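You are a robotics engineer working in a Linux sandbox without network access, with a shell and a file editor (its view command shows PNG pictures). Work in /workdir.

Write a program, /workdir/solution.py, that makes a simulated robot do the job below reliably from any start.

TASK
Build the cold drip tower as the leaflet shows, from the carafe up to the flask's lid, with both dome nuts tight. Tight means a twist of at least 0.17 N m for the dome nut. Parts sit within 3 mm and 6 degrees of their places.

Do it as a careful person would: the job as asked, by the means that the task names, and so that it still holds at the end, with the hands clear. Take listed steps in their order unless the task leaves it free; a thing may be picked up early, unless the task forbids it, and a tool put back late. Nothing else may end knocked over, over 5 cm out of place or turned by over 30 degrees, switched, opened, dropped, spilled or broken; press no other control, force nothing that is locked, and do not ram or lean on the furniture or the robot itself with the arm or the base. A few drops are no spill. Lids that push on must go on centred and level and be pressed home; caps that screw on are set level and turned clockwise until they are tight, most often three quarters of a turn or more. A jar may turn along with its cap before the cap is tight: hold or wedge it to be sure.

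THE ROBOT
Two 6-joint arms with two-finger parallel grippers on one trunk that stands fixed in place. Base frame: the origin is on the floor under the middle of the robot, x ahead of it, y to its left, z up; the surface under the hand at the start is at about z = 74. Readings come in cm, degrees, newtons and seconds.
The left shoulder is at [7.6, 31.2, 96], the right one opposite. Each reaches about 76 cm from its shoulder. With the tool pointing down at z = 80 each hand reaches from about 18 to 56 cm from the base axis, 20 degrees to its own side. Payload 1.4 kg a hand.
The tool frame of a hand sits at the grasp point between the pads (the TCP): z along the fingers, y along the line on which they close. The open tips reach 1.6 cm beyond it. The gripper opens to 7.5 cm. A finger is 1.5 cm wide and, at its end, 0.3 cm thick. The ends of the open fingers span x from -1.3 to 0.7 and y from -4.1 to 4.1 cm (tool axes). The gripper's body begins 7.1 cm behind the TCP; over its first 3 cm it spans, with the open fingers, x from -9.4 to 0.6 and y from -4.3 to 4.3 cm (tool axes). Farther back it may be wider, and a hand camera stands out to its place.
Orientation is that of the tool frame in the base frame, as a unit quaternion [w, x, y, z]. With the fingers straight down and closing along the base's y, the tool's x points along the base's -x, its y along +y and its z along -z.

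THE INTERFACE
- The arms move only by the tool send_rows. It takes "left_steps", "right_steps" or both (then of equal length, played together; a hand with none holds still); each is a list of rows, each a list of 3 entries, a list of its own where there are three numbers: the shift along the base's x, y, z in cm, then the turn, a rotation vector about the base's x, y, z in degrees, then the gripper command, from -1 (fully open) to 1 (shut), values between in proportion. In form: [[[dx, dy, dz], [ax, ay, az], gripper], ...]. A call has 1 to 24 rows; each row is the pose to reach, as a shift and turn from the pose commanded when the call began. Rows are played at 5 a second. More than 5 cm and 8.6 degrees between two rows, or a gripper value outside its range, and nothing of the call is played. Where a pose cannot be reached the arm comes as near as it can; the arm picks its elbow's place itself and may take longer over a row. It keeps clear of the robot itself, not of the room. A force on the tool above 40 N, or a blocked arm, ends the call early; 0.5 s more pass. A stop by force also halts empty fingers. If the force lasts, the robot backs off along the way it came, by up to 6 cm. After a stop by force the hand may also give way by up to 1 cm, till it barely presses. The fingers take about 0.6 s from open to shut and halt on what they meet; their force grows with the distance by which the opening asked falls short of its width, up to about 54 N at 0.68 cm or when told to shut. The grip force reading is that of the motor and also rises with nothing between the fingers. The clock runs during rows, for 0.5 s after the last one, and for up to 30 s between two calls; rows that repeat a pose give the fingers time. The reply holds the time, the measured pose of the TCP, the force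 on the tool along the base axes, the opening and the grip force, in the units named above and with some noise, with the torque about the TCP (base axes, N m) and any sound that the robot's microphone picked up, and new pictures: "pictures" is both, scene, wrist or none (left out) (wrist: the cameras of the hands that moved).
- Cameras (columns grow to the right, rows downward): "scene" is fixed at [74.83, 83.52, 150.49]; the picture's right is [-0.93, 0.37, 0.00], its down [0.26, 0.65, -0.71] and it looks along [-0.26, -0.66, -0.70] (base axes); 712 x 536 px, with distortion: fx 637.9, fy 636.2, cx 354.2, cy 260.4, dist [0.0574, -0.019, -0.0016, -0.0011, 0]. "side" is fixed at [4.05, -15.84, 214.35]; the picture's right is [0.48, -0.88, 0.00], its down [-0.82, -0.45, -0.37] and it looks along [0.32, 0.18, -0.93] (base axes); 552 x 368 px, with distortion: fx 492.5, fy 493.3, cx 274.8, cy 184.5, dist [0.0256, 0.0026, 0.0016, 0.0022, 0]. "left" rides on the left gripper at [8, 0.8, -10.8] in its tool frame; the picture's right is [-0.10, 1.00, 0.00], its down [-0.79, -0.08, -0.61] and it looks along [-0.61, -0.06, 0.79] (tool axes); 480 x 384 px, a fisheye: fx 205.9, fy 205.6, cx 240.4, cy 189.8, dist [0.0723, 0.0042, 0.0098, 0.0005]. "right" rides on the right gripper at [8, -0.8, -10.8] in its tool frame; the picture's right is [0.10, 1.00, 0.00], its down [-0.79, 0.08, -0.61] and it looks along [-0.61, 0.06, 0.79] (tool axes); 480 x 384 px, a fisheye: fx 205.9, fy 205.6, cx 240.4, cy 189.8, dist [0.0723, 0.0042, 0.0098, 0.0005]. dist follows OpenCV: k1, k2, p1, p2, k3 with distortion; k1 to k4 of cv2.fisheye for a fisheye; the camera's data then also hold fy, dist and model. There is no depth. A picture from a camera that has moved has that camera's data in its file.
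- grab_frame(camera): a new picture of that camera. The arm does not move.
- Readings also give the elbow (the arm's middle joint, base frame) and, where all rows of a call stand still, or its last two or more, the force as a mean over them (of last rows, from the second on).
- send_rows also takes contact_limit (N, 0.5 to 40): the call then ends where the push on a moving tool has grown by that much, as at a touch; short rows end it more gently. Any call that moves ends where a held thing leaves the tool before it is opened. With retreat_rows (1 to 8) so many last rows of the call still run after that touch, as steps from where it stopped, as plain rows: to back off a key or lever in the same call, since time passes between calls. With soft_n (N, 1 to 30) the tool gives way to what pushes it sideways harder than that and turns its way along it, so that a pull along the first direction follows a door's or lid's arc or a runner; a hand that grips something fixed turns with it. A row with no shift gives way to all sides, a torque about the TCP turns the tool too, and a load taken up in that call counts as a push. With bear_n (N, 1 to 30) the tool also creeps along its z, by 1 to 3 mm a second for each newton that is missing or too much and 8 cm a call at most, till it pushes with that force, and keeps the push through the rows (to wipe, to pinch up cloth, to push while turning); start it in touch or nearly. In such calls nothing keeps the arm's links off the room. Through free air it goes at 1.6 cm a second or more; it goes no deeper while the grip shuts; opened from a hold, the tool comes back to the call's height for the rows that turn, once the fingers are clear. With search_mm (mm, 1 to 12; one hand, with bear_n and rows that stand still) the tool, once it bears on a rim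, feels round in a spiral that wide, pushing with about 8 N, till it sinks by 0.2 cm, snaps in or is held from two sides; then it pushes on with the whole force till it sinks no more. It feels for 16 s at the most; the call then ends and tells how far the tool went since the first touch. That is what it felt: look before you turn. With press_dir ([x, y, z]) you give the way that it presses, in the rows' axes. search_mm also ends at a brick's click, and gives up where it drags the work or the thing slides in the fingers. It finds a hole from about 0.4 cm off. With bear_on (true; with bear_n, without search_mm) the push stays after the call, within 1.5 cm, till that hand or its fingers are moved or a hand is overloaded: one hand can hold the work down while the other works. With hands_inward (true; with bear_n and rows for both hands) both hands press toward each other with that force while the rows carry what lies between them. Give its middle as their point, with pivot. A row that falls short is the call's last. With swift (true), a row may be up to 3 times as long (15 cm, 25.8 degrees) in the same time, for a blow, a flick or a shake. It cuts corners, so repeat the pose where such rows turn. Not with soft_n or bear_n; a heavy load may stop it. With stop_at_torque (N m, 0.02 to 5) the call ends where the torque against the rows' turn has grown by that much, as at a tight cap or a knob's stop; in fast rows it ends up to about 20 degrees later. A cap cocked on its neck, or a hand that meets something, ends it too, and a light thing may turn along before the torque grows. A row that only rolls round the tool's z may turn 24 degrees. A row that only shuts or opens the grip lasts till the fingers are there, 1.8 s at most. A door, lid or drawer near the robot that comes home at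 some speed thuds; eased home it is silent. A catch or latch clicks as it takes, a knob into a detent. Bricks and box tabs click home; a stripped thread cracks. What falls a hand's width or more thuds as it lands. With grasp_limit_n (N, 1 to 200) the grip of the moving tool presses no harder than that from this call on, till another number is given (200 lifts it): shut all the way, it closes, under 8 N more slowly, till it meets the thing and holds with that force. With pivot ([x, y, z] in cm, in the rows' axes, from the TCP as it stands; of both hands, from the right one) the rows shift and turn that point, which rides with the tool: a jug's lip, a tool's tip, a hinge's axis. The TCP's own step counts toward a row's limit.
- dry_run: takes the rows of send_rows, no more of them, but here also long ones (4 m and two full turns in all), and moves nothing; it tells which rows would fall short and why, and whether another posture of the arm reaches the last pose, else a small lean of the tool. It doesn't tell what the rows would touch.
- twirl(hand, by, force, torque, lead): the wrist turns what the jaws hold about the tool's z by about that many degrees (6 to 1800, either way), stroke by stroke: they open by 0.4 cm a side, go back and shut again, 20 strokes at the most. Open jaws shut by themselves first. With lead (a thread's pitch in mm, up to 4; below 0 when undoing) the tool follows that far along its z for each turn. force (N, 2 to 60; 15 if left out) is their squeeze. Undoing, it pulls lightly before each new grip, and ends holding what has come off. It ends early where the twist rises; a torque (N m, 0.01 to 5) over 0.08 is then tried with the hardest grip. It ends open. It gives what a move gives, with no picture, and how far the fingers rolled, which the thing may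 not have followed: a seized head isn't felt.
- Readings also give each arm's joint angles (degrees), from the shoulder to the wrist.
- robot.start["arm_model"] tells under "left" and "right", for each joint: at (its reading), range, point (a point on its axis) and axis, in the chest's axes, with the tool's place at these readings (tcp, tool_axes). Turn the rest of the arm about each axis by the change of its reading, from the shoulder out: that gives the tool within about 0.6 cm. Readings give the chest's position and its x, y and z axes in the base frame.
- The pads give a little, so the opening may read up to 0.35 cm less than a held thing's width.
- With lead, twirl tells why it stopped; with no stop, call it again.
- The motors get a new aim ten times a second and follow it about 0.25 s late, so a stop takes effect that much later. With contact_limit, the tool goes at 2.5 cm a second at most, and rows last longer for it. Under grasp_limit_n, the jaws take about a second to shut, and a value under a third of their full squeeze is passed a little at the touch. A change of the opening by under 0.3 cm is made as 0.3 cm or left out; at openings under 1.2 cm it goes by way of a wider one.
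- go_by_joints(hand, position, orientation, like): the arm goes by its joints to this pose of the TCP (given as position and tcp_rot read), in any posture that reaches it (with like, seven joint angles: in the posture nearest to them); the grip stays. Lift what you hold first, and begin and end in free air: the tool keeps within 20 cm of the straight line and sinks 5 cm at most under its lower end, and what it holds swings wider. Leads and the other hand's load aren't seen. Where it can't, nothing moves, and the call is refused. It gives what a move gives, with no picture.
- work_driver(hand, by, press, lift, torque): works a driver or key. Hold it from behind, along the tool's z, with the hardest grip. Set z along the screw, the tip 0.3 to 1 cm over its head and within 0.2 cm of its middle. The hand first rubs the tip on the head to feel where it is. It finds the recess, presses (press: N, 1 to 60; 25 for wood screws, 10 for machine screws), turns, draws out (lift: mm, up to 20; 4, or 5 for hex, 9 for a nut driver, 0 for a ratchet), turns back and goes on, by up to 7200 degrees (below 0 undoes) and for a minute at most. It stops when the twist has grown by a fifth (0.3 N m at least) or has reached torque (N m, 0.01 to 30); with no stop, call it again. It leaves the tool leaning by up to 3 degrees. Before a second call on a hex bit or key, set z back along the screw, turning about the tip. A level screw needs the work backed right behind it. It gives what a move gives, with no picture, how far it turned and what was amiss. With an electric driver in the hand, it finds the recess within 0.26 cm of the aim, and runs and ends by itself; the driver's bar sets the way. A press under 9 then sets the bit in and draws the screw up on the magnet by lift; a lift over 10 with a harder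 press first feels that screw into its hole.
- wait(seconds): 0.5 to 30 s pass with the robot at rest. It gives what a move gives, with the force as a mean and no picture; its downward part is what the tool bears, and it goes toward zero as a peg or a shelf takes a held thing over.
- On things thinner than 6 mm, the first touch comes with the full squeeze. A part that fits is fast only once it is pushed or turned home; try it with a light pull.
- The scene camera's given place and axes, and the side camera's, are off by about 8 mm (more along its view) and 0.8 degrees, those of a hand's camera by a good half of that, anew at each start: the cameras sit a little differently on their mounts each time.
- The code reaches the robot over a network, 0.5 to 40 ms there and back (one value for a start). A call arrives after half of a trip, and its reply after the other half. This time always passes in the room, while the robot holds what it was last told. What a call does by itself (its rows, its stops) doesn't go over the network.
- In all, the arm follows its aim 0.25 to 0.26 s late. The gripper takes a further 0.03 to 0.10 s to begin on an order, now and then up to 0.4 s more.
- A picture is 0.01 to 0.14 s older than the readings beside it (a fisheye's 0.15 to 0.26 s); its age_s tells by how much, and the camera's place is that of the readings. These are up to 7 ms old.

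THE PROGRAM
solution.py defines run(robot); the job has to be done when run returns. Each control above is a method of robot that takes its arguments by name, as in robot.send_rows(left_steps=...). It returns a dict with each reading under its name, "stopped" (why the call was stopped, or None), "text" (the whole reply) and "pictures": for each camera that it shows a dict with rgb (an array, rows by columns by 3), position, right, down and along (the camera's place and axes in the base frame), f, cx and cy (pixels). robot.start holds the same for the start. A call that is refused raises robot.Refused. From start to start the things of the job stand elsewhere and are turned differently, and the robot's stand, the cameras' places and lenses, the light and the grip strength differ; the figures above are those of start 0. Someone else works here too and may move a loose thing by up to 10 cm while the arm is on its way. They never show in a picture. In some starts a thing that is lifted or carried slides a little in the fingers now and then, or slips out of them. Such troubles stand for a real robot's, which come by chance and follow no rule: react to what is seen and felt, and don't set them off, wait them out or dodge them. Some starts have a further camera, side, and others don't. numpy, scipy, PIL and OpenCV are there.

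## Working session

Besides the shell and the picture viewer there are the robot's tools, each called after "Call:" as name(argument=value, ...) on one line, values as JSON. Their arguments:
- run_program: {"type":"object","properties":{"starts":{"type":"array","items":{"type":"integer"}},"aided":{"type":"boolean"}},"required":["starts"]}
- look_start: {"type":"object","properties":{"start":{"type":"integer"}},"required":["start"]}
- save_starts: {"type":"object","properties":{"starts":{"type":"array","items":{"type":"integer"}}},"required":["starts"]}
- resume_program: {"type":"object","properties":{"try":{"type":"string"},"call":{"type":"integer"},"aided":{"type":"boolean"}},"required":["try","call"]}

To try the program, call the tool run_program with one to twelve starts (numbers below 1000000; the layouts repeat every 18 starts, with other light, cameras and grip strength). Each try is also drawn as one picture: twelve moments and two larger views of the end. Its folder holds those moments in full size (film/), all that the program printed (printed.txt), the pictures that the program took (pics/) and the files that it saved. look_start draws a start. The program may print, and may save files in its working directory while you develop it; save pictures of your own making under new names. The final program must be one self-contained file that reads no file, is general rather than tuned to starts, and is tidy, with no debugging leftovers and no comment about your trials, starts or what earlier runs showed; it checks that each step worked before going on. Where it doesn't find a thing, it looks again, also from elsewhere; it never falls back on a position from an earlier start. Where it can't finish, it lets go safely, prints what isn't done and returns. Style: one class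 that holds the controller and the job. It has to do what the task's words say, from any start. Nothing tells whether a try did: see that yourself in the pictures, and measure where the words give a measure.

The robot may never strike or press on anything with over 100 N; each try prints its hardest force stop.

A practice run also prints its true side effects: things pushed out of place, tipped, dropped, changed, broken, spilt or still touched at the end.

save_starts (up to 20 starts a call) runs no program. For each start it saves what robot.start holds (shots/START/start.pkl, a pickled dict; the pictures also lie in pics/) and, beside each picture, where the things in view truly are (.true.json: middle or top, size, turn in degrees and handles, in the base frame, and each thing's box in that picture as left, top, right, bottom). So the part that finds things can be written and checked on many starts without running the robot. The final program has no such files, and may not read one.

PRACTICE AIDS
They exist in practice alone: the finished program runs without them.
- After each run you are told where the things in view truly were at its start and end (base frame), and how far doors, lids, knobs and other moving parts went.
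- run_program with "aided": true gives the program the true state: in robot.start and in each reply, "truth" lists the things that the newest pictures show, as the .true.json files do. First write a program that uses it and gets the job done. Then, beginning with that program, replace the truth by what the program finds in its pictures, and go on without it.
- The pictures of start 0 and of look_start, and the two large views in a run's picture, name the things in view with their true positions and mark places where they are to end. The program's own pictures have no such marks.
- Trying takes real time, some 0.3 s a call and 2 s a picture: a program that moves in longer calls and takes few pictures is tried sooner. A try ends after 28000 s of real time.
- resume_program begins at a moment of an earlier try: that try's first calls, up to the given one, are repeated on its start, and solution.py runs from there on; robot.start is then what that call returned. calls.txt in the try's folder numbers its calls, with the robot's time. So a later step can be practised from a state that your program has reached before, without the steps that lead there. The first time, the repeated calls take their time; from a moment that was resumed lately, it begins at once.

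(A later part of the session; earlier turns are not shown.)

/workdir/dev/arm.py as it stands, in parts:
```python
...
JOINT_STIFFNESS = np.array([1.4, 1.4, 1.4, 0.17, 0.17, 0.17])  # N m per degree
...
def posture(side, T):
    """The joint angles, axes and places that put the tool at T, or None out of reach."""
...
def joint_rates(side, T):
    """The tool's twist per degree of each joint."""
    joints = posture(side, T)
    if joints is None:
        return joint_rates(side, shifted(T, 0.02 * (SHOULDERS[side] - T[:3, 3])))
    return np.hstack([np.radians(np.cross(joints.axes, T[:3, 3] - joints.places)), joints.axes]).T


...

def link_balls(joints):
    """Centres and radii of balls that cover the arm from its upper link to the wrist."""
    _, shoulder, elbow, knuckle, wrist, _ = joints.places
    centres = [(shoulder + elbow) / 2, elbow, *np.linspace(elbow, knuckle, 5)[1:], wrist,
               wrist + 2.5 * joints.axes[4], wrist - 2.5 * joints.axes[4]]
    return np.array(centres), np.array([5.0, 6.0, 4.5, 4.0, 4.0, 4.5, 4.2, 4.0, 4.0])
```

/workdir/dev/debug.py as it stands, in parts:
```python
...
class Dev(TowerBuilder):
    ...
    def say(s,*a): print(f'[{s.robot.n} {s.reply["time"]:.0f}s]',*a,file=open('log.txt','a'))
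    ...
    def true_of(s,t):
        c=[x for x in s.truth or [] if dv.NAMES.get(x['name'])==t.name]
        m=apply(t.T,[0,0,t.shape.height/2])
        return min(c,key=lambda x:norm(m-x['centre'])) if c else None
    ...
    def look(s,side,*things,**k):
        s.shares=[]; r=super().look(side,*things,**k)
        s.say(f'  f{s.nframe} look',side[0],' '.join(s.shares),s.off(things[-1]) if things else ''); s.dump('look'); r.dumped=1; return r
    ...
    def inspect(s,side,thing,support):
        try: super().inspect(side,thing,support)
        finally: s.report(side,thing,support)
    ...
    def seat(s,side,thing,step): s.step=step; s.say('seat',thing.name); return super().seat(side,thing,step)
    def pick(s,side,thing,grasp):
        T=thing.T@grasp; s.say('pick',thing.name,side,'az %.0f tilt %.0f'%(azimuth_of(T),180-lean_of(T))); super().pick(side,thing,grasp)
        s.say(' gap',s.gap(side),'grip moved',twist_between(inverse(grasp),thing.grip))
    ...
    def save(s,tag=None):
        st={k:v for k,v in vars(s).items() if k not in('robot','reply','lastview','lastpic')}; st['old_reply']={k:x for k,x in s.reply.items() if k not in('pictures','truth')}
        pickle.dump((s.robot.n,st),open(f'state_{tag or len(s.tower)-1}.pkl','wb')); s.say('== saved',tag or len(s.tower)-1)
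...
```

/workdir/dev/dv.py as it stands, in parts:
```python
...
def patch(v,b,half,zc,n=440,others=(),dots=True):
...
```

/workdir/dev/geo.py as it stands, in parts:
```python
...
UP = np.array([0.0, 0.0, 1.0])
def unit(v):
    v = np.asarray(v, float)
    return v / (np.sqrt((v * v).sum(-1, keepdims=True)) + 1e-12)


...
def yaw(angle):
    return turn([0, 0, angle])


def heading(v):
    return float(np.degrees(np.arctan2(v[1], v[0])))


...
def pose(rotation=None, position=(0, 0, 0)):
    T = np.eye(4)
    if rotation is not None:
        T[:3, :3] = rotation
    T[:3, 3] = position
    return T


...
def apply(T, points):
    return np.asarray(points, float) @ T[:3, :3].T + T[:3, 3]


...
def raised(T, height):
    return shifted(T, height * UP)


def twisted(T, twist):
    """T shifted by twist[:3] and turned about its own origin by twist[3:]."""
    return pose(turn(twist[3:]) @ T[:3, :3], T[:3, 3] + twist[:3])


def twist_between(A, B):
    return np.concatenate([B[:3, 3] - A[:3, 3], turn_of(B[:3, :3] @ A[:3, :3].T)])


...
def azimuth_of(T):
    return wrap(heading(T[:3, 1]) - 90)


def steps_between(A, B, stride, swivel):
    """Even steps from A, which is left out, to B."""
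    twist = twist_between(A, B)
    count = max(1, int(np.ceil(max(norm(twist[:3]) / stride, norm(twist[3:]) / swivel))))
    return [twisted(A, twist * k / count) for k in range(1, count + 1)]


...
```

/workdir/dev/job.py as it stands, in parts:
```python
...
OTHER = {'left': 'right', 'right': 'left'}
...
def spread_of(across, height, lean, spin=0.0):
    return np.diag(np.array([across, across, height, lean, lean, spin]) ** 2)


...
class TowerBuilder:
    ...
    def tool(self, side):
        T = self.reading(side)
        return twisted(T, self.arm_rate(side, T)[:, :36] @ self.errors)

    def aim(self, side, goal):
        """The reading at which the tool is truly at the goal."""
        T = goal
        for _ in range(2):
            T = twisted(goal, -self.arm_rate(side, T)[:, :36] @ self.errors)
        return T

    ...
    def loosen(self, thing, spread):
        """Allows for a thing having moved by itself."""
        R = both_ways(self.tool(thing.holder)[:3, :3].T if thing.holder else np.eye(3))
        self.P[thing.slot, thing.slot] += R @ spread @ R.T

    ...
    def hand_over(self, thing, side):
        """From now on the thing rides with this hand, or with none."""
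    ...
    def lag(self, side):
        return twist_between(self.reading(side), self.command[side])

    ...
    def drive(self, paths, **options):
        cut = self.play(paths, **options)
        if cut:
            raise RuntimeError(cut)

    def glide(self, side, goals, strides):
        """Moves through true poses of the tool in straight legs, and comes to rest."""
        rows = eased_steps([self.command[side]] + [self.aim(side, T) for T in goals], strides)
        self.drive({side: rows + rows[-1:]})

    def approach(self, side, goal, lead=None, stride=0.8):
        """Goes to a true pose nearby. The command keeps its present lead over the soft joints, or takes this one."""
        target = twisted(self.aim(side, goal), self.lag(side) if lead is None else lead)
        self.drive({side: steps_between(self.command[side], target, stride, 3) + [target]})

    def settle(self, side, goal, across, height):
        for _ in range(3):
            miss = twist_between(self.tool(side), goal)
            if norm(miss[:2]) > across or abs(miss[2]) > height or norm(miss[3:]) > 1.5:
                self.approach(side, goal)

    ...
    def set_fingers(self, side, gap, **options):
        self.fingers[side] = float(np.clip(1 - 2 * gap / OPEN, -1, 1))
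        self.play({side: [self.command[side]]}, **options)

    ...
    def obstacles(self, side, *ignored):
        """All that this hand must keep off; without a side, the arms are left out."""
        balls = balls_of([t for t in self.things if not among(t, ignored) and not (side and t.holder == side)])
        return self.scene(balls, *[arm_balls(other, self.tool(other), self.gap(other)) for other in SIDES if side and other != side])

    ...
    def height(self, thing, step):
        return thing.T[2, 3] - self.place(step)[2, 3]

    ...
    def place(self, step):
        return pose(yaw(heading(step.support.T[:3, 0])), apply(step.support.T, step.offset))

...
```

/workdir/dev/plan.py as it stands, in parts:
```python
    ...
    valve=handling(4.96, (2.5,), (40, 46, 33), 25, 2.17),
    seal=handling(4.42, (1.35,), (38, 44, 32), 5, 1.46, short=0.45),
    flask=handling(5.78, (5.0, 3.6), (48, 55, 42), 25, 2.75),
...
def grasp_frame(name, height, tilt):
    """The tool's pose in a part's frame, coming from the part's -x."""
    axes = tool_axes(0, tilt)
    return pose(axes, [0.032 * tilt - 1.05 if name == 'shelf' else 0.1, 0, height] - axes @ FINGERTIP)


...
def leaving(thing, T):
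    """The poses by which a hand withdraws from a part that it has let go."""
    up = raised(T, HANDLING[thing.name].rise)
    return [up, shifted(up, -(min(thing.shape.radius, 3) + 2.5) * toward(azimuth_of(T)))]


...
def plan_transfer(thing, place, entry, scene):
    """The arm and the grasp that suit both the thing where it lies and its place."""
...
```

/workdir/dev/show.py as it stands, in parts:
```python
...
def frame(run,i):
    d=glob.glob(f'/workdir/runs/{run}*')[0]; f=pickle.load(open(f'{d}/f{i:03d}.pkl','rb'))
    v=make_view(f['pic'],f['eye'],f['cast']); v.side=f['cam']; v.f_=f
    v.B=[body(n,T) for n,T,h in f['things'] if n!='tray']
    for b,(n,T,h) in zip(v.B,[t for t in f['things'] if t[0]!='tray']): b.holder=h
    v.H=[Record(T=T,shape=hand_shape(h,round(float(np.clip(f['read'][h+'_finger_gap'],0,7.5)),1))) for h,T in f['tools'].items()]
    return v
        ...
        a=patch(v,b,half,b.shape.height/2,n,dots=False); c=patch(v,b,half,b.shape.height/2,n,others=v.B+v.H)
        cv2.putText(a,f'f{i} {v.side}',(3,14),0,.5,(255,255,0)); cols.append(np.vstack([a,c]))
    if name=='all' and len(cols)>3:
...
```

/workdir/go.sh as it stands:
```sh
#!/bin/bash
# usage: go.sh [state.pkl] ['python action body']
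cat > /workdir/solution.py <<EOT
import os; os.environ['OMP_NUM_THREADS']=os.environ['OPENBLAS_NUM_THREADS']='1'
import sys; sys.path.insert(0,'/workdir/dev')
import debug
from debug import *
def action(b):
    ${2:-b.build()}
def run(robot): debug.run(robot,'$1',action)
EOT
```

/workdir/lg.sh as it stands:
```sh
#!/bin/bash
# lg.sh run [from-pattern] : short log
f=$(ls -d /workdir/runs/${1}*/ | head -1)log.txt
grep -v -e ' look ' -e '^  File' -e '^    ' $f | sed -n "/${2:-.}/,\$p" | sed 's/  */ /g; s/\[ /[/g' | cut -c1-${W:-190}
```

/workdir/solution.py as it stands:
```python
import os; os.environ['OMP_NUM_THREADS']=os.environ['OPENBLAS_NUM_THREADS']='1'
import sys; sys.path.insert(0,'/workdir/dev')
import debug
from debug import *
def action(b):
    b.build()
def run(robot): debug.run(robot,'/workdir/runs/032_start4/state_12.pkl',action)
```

View /workdir/v/s.png

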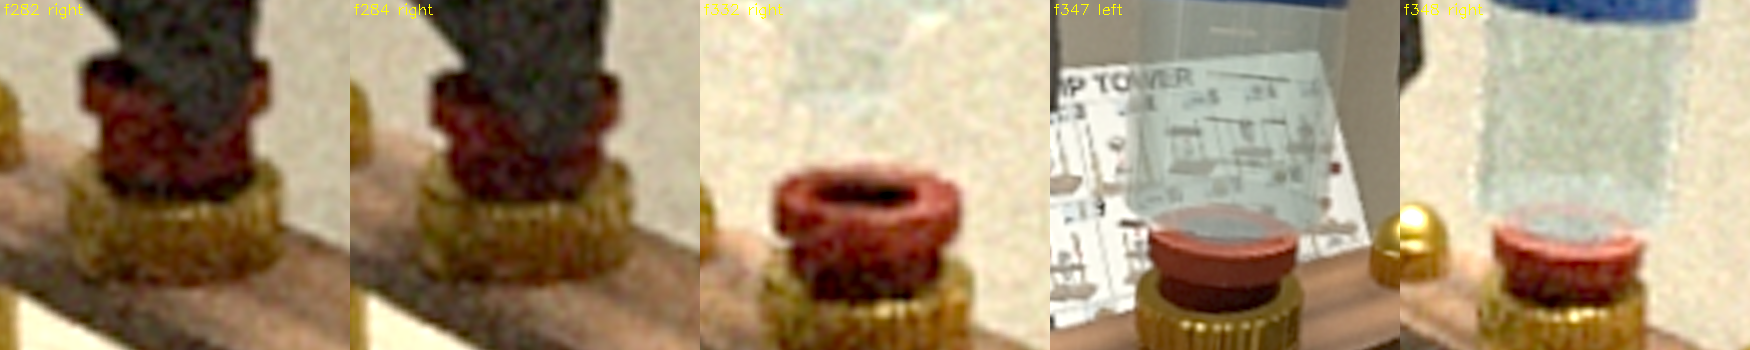

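View /workdir/v/leaf10.png

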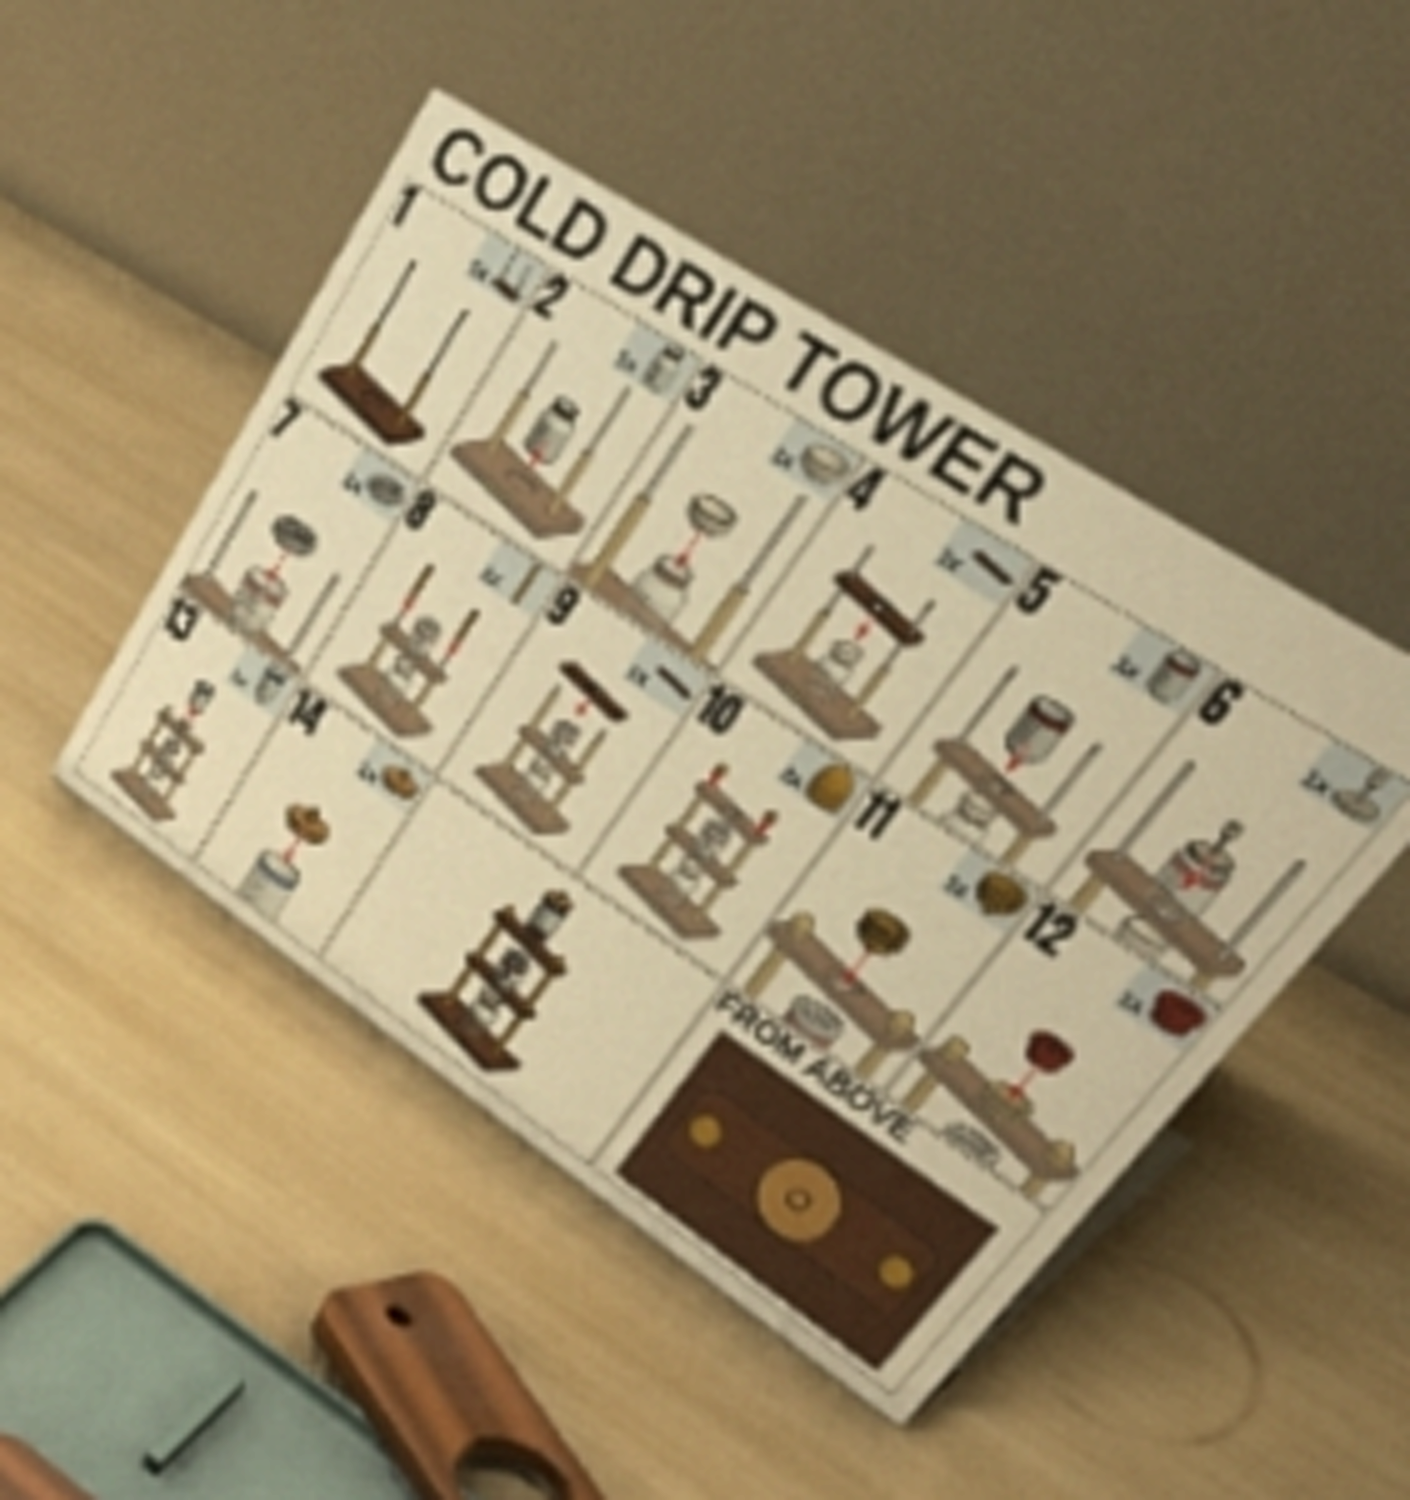

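```bash
cd /workdir/dev
python3 - <<'E'
a=open('arm.py').read()
a=a.replace('''def link_balls''','''def leaning_on(side, T, force):
    """The command at which the soft arm, held up at T, exerts this force."""
    bend = joint_rates(side, T)[:3].T @ np.degrees(force) / 100 / JOINT_STIFFNESS
    for _ in range(4):
        T = twisted(T, joint_rates(side, T) @ bend / 4)
    return T


def link_balls''')
open('arm.py','w').write(a)
p=open('plan.py').read()
p=p.replace("5, 1.46, short=0.45","5, 1.46, short=1.15")
open('plan.py','w').write(p)
E
cat > seal1.py <<'E'
from debug import *
def prep(b):
    step=Record(support=b.tower[-1],offset=np.array([0,0,2.54]),entry=1.46); b.step=step
    s=[t for t in b.things if t.name=='seal'][0]
    plan=plan_transfer(s,b.place(step),step.entry,b.obstacles(None,s)); side=plan.side
    b.pick(side,s,plan.grasp); b.seat(side,s,step); b.hand_over(s,None); b.set_fingers(side,5.8)
    b.glide(side,[raised(b.tool(side),2.5)],2); b.N=Record(side=side,s=s,step=step); b.save('press')
def press(b,top=2.25,gap=3.0):
    side,s,step=b.N.side,b.N.s,b.N.step
    b.loosen(s,spread_of(.1,.2,2)); b.inspect(side,s,step.support)
    az=azimuth_of(b.tool(side))
    for tilt in range(20,50,4):
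        def at(h): return pose(yaw(az),b.place(step)[:3,3])@grasp_frame('x',top+h,tilt)
        T=b.aim(side,at(0)); j=posture(side,T); j2=j and posture(side,leaning_on(side,T,-28*UP))
        if j2 and j2.margin>3: break
    b.say('tilt',tilt,j.angles,j2.angles)
    b.fingers[side]=1-2*gap/7.5; h=b.height(s,step)
    b.glide(side,[at(h+1)],1.5); b.inspect(side,s,step.support); b.settle(side,at(h+.5),.12,.3)
    lead=b.lag(side)
    for F in (2,6,10,14,18,22,26):
        h=max(b.tool(side)[2,3]-at(0)[2,3],0) if F>2 else h
        goal=twisted(leaning_on(side,b.aim(side,at(h)),-F*UP),lead*[1,1,0,1,1,1])
        b.drive({side:steps_between(b.command[side],goal,.5,3)+[goal]*2})
        b.look(OTHER[side],step.support,without=s); x=b.true_of(s)
        b.say(F,'miss',twist_between(b.tool(side),at(0)),'F',b.reply.get(side+'_mean force'),x['centre'],x['tilt'],b.true_of(b.tower[0])['tilt'],[(k,v) for k,v in b.reply.items() if 'sound' in k or 'hear' in k or 'micro' in k])
    b.approach(side,at(0),lead); b.glide(side,[at(1.5)],1.5); s.T=b.place(step); b.loosen(s,spread_of(.1,.3,2)); b.inspect(side,s,step.support)
    b.glide(side,leaving(s,b.tool(side)),2); b.tower.append(s)
E
cd ..; ./go.sh /workdir/runs/032_start4/state_12.pkl 'import seal1; seal1.prep(b); seal1.press(b); b.save()'
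```

```text
(no output)
```

Call:
resume_program(try="032_start4", call=636, aided=true)

```text
start 4: the program ran to its end; ended at 869 s after 69 calls; force stops 0; side effects: none; picture: runs/035_start4/film.png
truly, at the start (base frame, cm): drip tower base middle [43.0, 4.6, 87.8], turned 84.0 degrees; small carafe middle [46.5, 45.6, 78.7], turned -89.0 degrees; drip collar middle [37.0, 45.5, 75.5], turned -89.0 degrees; tower shelf middle [54.3, -20.3, 75.9], turned 100.0 degrees; tower shelf middle [41.3, -23.1, 76.2], turned -89.0 degrees; spacer tube middle [33.9, -13.3, 79.6], turned -89.0 degrees; spacer tube middle [34.3, -33.3, 79.6], turned -89.0 degrees; grounds beaker middle [46.7, 37.1, 78.0], turned -89.0 degrees; stem filter middle [37.2, 37.0, 76.7], turned -89.0 degrees; spreader dish middle [37.3, 28.5, 75.2], turned -89.0 degrees; drip valve middle [32.6, -23.3, 76.4], turned -89.0 degrees; flask seal middle [27.6, 41.3, 75.5], turned -89.0 degrees; water flask middle [46.8, 28.6, 79.1], turned -89.0 degrees; flask lid middle [27.7, 32.3, 75.9], turned -89.0 degrees; dome nut middle [28.2, -15.9, 75.6], turned 91.0 degrees; dome nut middle [28.6, -30.9, 75.6], turned 91.0 degrees
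truly, at the end (base frame, cm): drip tower base middle [43.1, 4.6, 87.8], turned 84.0 degrees; small carafe middle [43.1, 4.6, 79.9], turned -78.0 degrees; drip collar middle [43.2, 4.6, 84.4], turned -106.0 degrees; tower shelf middle [43.1, 4.6, 99.8], turned 84.0 degrees; tower shelf middle [43.0, 4.7, 88.1], turned -96.0 degrees; spacer tube middle [43.9, 12.3, 93.9], turned -64.0 degrees; spacer tube middle [42.3, -3.1, 93.9], turned -7.0 degrees; grounds beaker middle [42.9, 4.6, 91.1], turned -67.0 degrees; stem filter middle [42.8, 4.7, 91.4], turned -133.0 degrees; spreader dish middle [43.1, 4.6, 94.9], turned -89.0 degrees; drip valve middle [43.1, 4.6, 100.2], turned -97.0 degrees; flask seal middle [43.0, 4.6, 102.3], turned 131.0 degrees; water flask middle [46.8, 28.6, 79.1], turned -89.0 degrees; flask lid middle [27.7, 32.3, 75.9], turned -89.0 degrees; dome nut middle [43.9, 12.4, 101.6], turned 106.0 degrees; dome nut middle [42.3, -3.1, 101.6], turned 32.0 degrees
parts 13 wall 189 cpu 8
```

```bash
cd /workdir; W=170 ./lg.sh 035 "saved press"
```

```text
[679 844s] == saved press
[681 844s] miss [-0.04 0.07 -1.26 1.93 1.29 -0. ] true [0. -0.1 3.75] F [-1.7, 1.2, -1.4] lag [0.09 -0.17 0.01] gap 5.82
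[681 844s] tilt 24 [-35.7 26.43 55.56 67. -1.2 1.09] [-35.7 35.83 62.52 80.01 -0.82 1.13]
[684 847s] miss [-0.03 0.06 -1.26 2.01 1.34 -0. ] true [0. -0.1 3.75] F [-5.9, 4.8, -4.9] lag [-0. -0.17 -0.03] gap 3.04
[688 850s] 2 miss [0.07 -0. -1.18 0.3 0.22 0.1 ] F [2.76, -2.22, 5.17] [43.1, 4.5, 103.0] 0 0 []
[690 852s] 6 miss [0.12 -0.12 -0.95 0.09 -0.21 -0.05] F [0.2, -0.48, 6.0] [43.0, 4.5, 102.9] 2 0 []
[692 854s] 10 miss [0.38 -0.17 -0.4 -0.39 -0.9 0.02] F [1.21, -0.4, 10.25] [43.0, 4.6, 102.4] 10 0 []
[694 856s] 14 miss [0.49 -0.24 -0.2 -0.35 -0.44 -0.01] F [0.36, -0.52, 14.86] [43.0, 4.6, 102.4] 9 0 []
[696 858s] 18 miss [0.58 -0.24 0.09 -0.37 -0.8 0.24] F [0.6, -0.32, 19.19] [43.0, 4.6, 102.4] 9 0 []
[698 860s] 22 miss [0.63 -0.21 0.27 -0.66 -0.93 0.22] F [-0.35, -0.52, 22.36] [43.0, 4.6, 102.3] 8 0 []
[700 862s] 26 miss [0.57 -0.16 0.82 -0.97 -1.45 0.4 ] F [-0.17, -0.28, 24.94] [43.0, 4.6, 102.3] 8 0 []
[704 867s] miss [-0.02 0. -0.55 3.5 4.81 -0. ] true [-0.1 0. 2.95] F [-2.6, 0.9, -1.7] lag [-0.02 -0.15 0.16] gap 3.04
[705 869s] == saved 13
```

```bash
cd /workdir/dev; sed -n '/saved press/,$p' ../runs/035*/log.txt | grep look | cut -c1-130; python3 - <<'E'
from show import *
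import glob
ids=sorted(int(p[-7:-4]) for p in glob.glob('/workdir/runs/035_start4/f*.pkl'))[-11:]
cols=[]
for i in [ids[k] for k in (0,2,3,4,5,7,8,9)]:
    v=frame('035',i); b=[b for b in v.B if b.name=='valve'][0]
    a=patch(v,b,4,4.5,400,dots=False); cv2.putText(a,f'f{i} {v.side}',(3,14),0,.5,(255,255,0)); cols.append(a)
cv2.imwrite('/workdir/v/s.png',np.vstack([np.hstack(cols[:4]),np.hstack(cols[4:])])[...,::-1])
E
```

```text
[680 844s]   f295 look l shel:0.95/147 shel:0.97/50 base:0.91/16 spac:0.76/21 valv:0.76/80 seal:0.68/115 err[ 0.22 -0.55 -0.03] le
[681 844s]   f296 look r shel:0.92/78 shel:0.94/72 base:0.95/31 spac:0.93/43 valv:0.80/41 seal:0.88/45 err[ 0.22 -0.55 -0.02] lean
[683 847s]   f297 look l shel:0.96/136 shel:0.95/65 base:0.83/40 spac:0.94/36 valv:0.83/56 seal:0.67/89 err[ 0.2  -0.54 -0.03] lea
[684 847s]   f298 look r shel:0.96/78 shel:0.88/72 base:0.93/31 spac:1.00/43 valv:0.78/41 seal:0.87/44 err[ 0.21 -0.55 -0.03] lean
[688 850s]   f299 look r shel:0.91/78 shel:0.92/72 base:0.92/31 spac:0.93/43 valv:0.87/39 err[ 0.2  -0.62 -0.05] lean 0.4/0
[690 852s]   f300 look r shel:0.93/78 shel:0.91/72 base:0.95/31 spac:0.99/43 valv:0.80/41 err[ 0.2  -0.62 -0.05] lean 0.4/0
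[692 854s]   f301 look r shel:0.95/78 shel:0.91/72 base:0.94/31 spac:0.93/43 valv:0.78/39 err[ 0.2  -0.62 -0.05] lean 0.4/0
[694 856s]   f302 look r shel:0.91/78 shel:0.89/72 base:0.94/31 spac:0.93/43 valv:0.73/40 err[ 0.2  -0.62 -0.06] lean 0.4/0
[696 858s]   f303 look r shel:0.93/78 shel:0.91/72 base:0.93/31 spac:0.91/43 valv:0.79/41 err[ 0.2  -0.62 -0.06] lean 0.4/0
[698 860s]   f304 look r shel:0.91/78 shel:0.91/72 base:0.89/32 spac:0.95/43 valv:0.74/39 err[ 0.2  -0.62 -0.06] lean 0.4/0
[700 862s]   f305 look r shel:0.92/78 shel:0.87/72 base:0.94/32 spac:0.93/43 valv:0.74/40 err[ 0.2  -0.62 -0.06] lean 0.3/0
[703 867s]   f306 look l shel:0.98/152 shel:0.94/68 base:0.94/36 spac:0.82/39 valv:0.78/37 seal:0.71/91 err[ 0.26 -0.58  0.03] lea
[704 867s]   f307 look r shel:0.93/77 shel:0.90/72 base:0.94/32 spac:0.87/43 valv:0.79/37 seal:0.81/38 err[ 0.23 -0.56  0.05] lean
```

View /workdir/v/s.png

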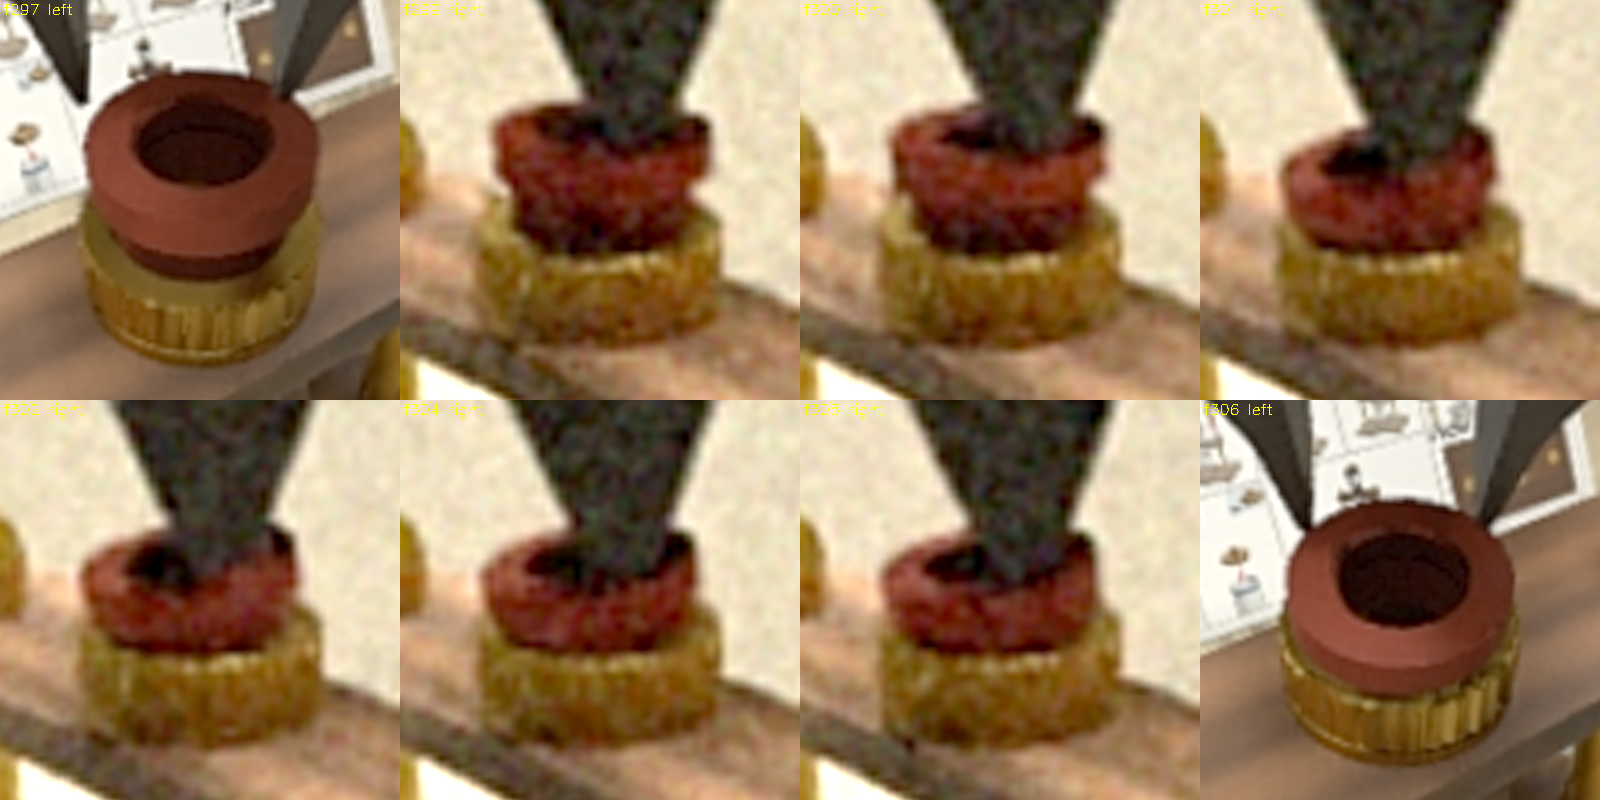

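```bash
cd /workdir/dev; cat >> seal1.py <<'E'
def press2(b,off,top,gap,forces=(3,8,14,20,26),tilt=24):
    side,s,step=b.N.side,b.N.s,b.N.step
    az=heading(s.T[:3,3]-SHOULDERS[side]); c=apply(s.T,[0,0,top]+s.T[:3,:3].T@off)
    def at(h): return pose(yaw(az),c)@grasp_frame('x',h,tilt)
    b.fingers[side]=1-2*gap/7.5
    b.glide(side,[at(3.2-top+.5)],1.5); b.inspect(side,s,step.support); b.settle(side,at(.5),.12,.3)
    lead=b.lag(side); h=0
    for F in forces:
        goal=twisted(leaning_on(side,b.aim(side,at(h)),-F*UP),lead*[1,1,0,1,1,1])
        b.drive({side:steps_between(b.command[side],goal,.5,3)+[goal]*2})
        b.look(OTHER[side],step.support,without=s); x=b.true_of(s)
        b.say(F,'miss',twist_between(b.tool(side),at(0)),'F',b.reply.get(side+'_mean force'),x['centre'],x['tilt'],'gap',b.gap(side))
        h=max(b.tool(side)[2,3]-at(0)[2,3]+.04*F,-b.height(s,step))
    b.approach(side,at(h),lead); b.set_fingers(side,0); b.glide(side,[at(3.5-top)],1.5); s.T=raised(s.T,h); b.loosen(s,spread_of(.2,.4,5)); b.inspect(side,s,step.support); b.say(b.true_of(s))
def high(b):
    s=b.N.s; b.loosen(s,spread_of(.2,.2,5)); b.inspect(b.N.side,s,b.N.step.support)
    press2(b,-1.7*unit(s.T[:3,2]*[1,1,0]),2.25,0)
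def wedge(b):
    s=b.N.s; b.loosen(s,spread_of(.1,.2,2)); b.inspect(b.N.side,s,b.N.step.support)
    press2(b,-.5*unit((s.T[:3,3]-SHOULDERS['left'])*[1,1,0]),1.45,.6)
E
cd ..; ./go.sh /workdir/runs/035_start4/state_13.pkl 'import seal1; seal1.high(b); b.save()'
```

```text
(no output)
```

Call:
resume_program(try="035_start4", call=705, aided=true)

```text
start 4: the program ran to its end; ended at 890 s after 21 calls; force stops 0; side effects: none; picture: runs/036_start4/film.png
truly, at the start (base frame, cm): drip tower base middle [43.0, 4.6, 87.8], turned 84.0 degrees; small carafe middle [46.5, 45.6, 78.7], turned -89.0 degrees; drip collar middle [37.0, 45.5, 75.5], turned -89.0 degrees; tower shelf middle [54.3, -20.3, 75.9], turned 100.0 degrees; tower shelf middle [41.3, -23.1, 76.2], turned -89.0 degrees; spacer tube middle [33.9, -13.3, 79.6], turned -89.0 degrees; spacer tube middle [34.3, -33.3, 79.6], turned -89.0 degrees; grounds beaker middle [46.7, 37.1, 78.0], turned -89.0 degrees; stem filter middle [37.2, 37.0, 76.7], turned -89.0 degrees; spreader dish middle [37.3, 28.5, 75.2], turned -89.0 degrees; drip valve middle [32.6, -23.3, 76.4], turned -89.0 degrees; flask seal middle [27.6, 41.3, 75.5], turned -89.0 degrees; water flask middle [46.8, 28.6, 79.1], turned -89.0 degrees; flask lid middle [27.7, 32.3, 75.9], turned -89.0 degrees; dome nut middle [28.2, -15.9, 75.6], turned 91.0 degrees; dome nut middle [28.6, -30.9, 75.6], turned 91.0 degrees
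truly, at the end (base frame, cm): drip tower base middle [43.1, 4.6, 87.8], turned 84.0 degrees; small carafe middle [43.1, 4.6, 79.9], turned -78.0 degrees; drip collar middle [43.2, 4.6, 84.4], turned -106.0 degrees; tower shelf middle [43.1, 4.6, 99.8], turned 84.0 degrees; tower shelf middle [43.0, 4.7, 88.1], turned -96.0 degrees; spacer tube middle [43.9, 12.3, 93.9], turned -64.0 degrees; spacer tube middle [42.3, -3.1, 93.9], turned -7.0 degrees; grounds beaker middle [42.9, 4.6, 91.1], turned -67.0 degrees; stem filter middle [42.8, 4.7, 91.4], turned -133.0 degrees; spreader dish middle [43.1, 4.6, 94.9], turned -89.0 degrees; drip valve middle [43.1, 4.6, 100.2], turned -97.0 degrees; flask seal middle [43.1, 4.6, 102.0], turned 131.0 degrees; water flask middle [46.8, 28.6, 79.1], turned -89.0 degrees; flask lid middle [27.7, 32.3, 75.9], turned -89.0 degrees; dome nut middle [43.9, 12.4, 101.6], turned 106.0 degrees; dome nut middle [42.3, -3.1, 101.6], turned 32.0 degrees
parts 13 wall 66 cpu 3
```

```bash
cd /workdir; W=170 ./lg.sh 036;  ./go.sh /workdir/runs/035_start4/state_press.pkl 'import seal1; seal1.wedge(b); b.tower.append(b.N.s); b.save()'
```

```text
[707 869s] miss [-0.04 0.03 -0.57 4.75 7.16 -0. ] true [-0.1 0. 2.95] F [3.8, -3.4, 3.3] lag [-0.07 -0.07 0.25] gap 3.04
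[710 872s] miss [-0.06 0.04 -0.57 4.6 6.53 -0. ] true [-0.1 0. 2.95] F [-4.0, 2.6, -2.9] lag [-0.08 -0.04 0.07] gap 0.0
[713 875s] 3 miss [0.04 -0.07 -0.02 0.5 0.1 -0.13] F [-1.49, 1.0, 1.86] [43.0, 4.6, 102.3] 8 gap 0.0
[715 877s] 8 miss [-0.02 0.01 0.28 0.3 -0.18 -0.04] F [-0.43, -0.27, 5.61] [43.0, 4.6, 102.2] 4 gap 0.0
[717 880s] 14 miss [0.02 0.08 0.81 -0.07 -0.9 0.14] F [0.13, -0.24, 11.3] [43.1, 4.6, 102.0] 3 gap 0.0
[719 882s] 20 miss [0.14 0.16 1.16 -0.14 -0.99 0.36] F [-0.07, -0.19, 18.23] [43.1, 4.6, 102.0] 2 gap 0.0
[721 884s] 26 miss [0.15 0.16 1.42 -0.39 -1.4 0.43] F [-0.11, -0.17, 24.0] [43.1, 4.6, 102.0] 2 gap 0.0
[726 890s] miss [0.06 -0.03 -0.24 -0.8 -2.54 0. ] true [0. 0. 2.65] F [3.7, -3.1, 3.6] lag [-0.1 -0.17 -0.07] gap 0.0
[726 890s] {'name': 'flask seal', 'centre': [43.1, 4.6, 102.0], 'size': [4.4, 4.4, 2.3], 'yaw': 131.0, 'tilt': 2, 'foot_top_z': [100.7, 103.3]}
[726 890s] == saved 13
```

Call:
resume_program(try="035_start4", call=679, aided=true)

```text
start 4: the program ran to its end; ended at 866 s after 21 calls; force stops 0; side effects: none; picture: runs/037_start4/film.png
truly, at the start (base frame, cm): drip tower base middle [43.0, 4.6, 87.8], turned 84.0 degrees; small carafe middle [46.5, 45.6, 78.7], turned -89.0 degrees; drip collar middle [37.0, 45.5, 75.5], turned -89.0 degrees; tower shelf middle [54.3, -20.3, 75.9], turned 100.0 degrees; tower shelf middle [41.3, -23.1, 76.2], turned -89.0 degrees; spacer tube middle [33.9, -13.3, 79.6], turned -89.0 degrees; spacer tube middle [34.3, -33.3, 79.6], turned -89.0 degrees; grounds beaker middle [46.7, 37.1, 78.0], turned -89.0 degrees; stem filter middle [37.2, 37.0, 76.7], turned -89.0 degrees; spreader dish middle [37.3, 28.5, 75.2], turned -89.0 degrees; drip valve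 middle [32.6, -23.3, 76.4], turned -89.0 degrees; flask seal middle [27.6, 41.3, 75.5], turned -89.0 degrees; water flask middle [46.8, 28.6, 79.1], turned -89.0 degrees; flask lid middle [27.7, 32.3, 75.9], turned -89.0 degrees; dome nut middle [28.2, -15.9, 75.6], turned 91.0 degrees; dome nut middle [28.6, -30.9, 75.6], turned 91.0 degrees
truly, at the end (base frame, cm): drip tower base middle [43.1, 4.6, 87.8], turned 84.0 degrees; small carafe middle [43.1, 4.6, 79.9], turned -78.0 degrees; drip collar middle [43.2, 4.6, 84.4], turned -106.0 degrees; tower shelf middle [43.1, 4.6, 99.8], turned 84.0 degrees; tower shelf middle [43.0, 4.7, 88.1], turned -96.0 degrees; spacer tube middle [43.9, 12.3, 93.9], turned -64.0 degrees; spacer tube middle [42.3, -3.1, 93.9], turned -7.0 degrees; grounds beaker middle [42.9, 4.6, 91.1], turned -67.0 degrees; stem filter middle [42.8, 4.7, 91.4], turned -133.0 degrees; spreader dish middle [43.1, 4.6, 94.9], turned -89.0 degrees; drip valve middle [43.0, 4.5, 100.2], turned -97.0 degrees; flask seal middle [43.0, 4.6, 102.2], turned 131.0 degrees; water flask middle [46.8, 28.6, 79.1], turned -89.0 degrees; flask lid middle [27.7, 32.3, 75.9], turned -89.0 degrees; dome nut middle [43.9, 12.4, 101.6], turned 106.0 degrees; dome nut middle [42.3, -3.1, 101.6], turned 32.0 degrees
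parts 13 wall 83 cpu 3
```

```bash
cd /workdir; W=170 ./lg.sh 037
```

```text
[681 844s] miss [-0.04 0.07 -1.26 1.69 1.5 -0. ] true [0. -0.1 3.75] F [-1.9, 0.8, -1.9] lag [0.12 -0.21 0. ] gap 5.82
[684 846s] miss [-0.03 0.06 -1.27 1.8 1.28 -0. ] true [0. -0.1 3.75] F [-5.8, 4.0, -4.8] lag [-0.05 -0.31 0.15] gap 3.43
[687 850s] 3 miss [0.22 -0.09 0.9 -0.79 -0.99 0.17] F [0.35, 0.24, 0.81] [42.9, 4.6, 102.9] 8 gap 0.44
[689 852s] 8 miss [0.28 -0.04 1.41 -0.75 -0.86 0.21] F [-1.16, 0.74, 5.12] [43.0, 4.6, 102.5] 9 gap 0.44
[691 855s] 14 miss [0.39 -0.09 1.89 -1.18 -1.36 0.37] F [-0.84, 0.91, 11.33] [43.0, 4.6, 102.3] 8 gap 0.42
[693 857s] 20 miss [0.41 -0.09 2.13 -1.19 -1.4 0.34] F [-1.17, 0.37, 17.69] [43.0, 4.6, 102.3] 8 gap 0.39
[695 860s] 26 miss [0.58 -0.06 2.59 -1.73 -1.82 0.53] F [0.77, -0.83, 24.01] [43.0, 4.6, 102.2] 7 gap 0.39
[700 866s] miss [-0.03 0.04 -0.5 3.52 5.79 -0. ] true [0. 0.1 2.85] F [-1.8, 2.2, -1.4] lag [-0.07 -0.05 0.01] gap 0.0
[700 866s] {'name': 'flask seal', 'centre': [43.0, 4.6, 102.2], 'size': [4.4, 4.4, 2.3], 'yaw': 131.0, 'tilt': 7, 'foot_top_z': [100.7, 103.7]}
[700 866s] == saved 13
```

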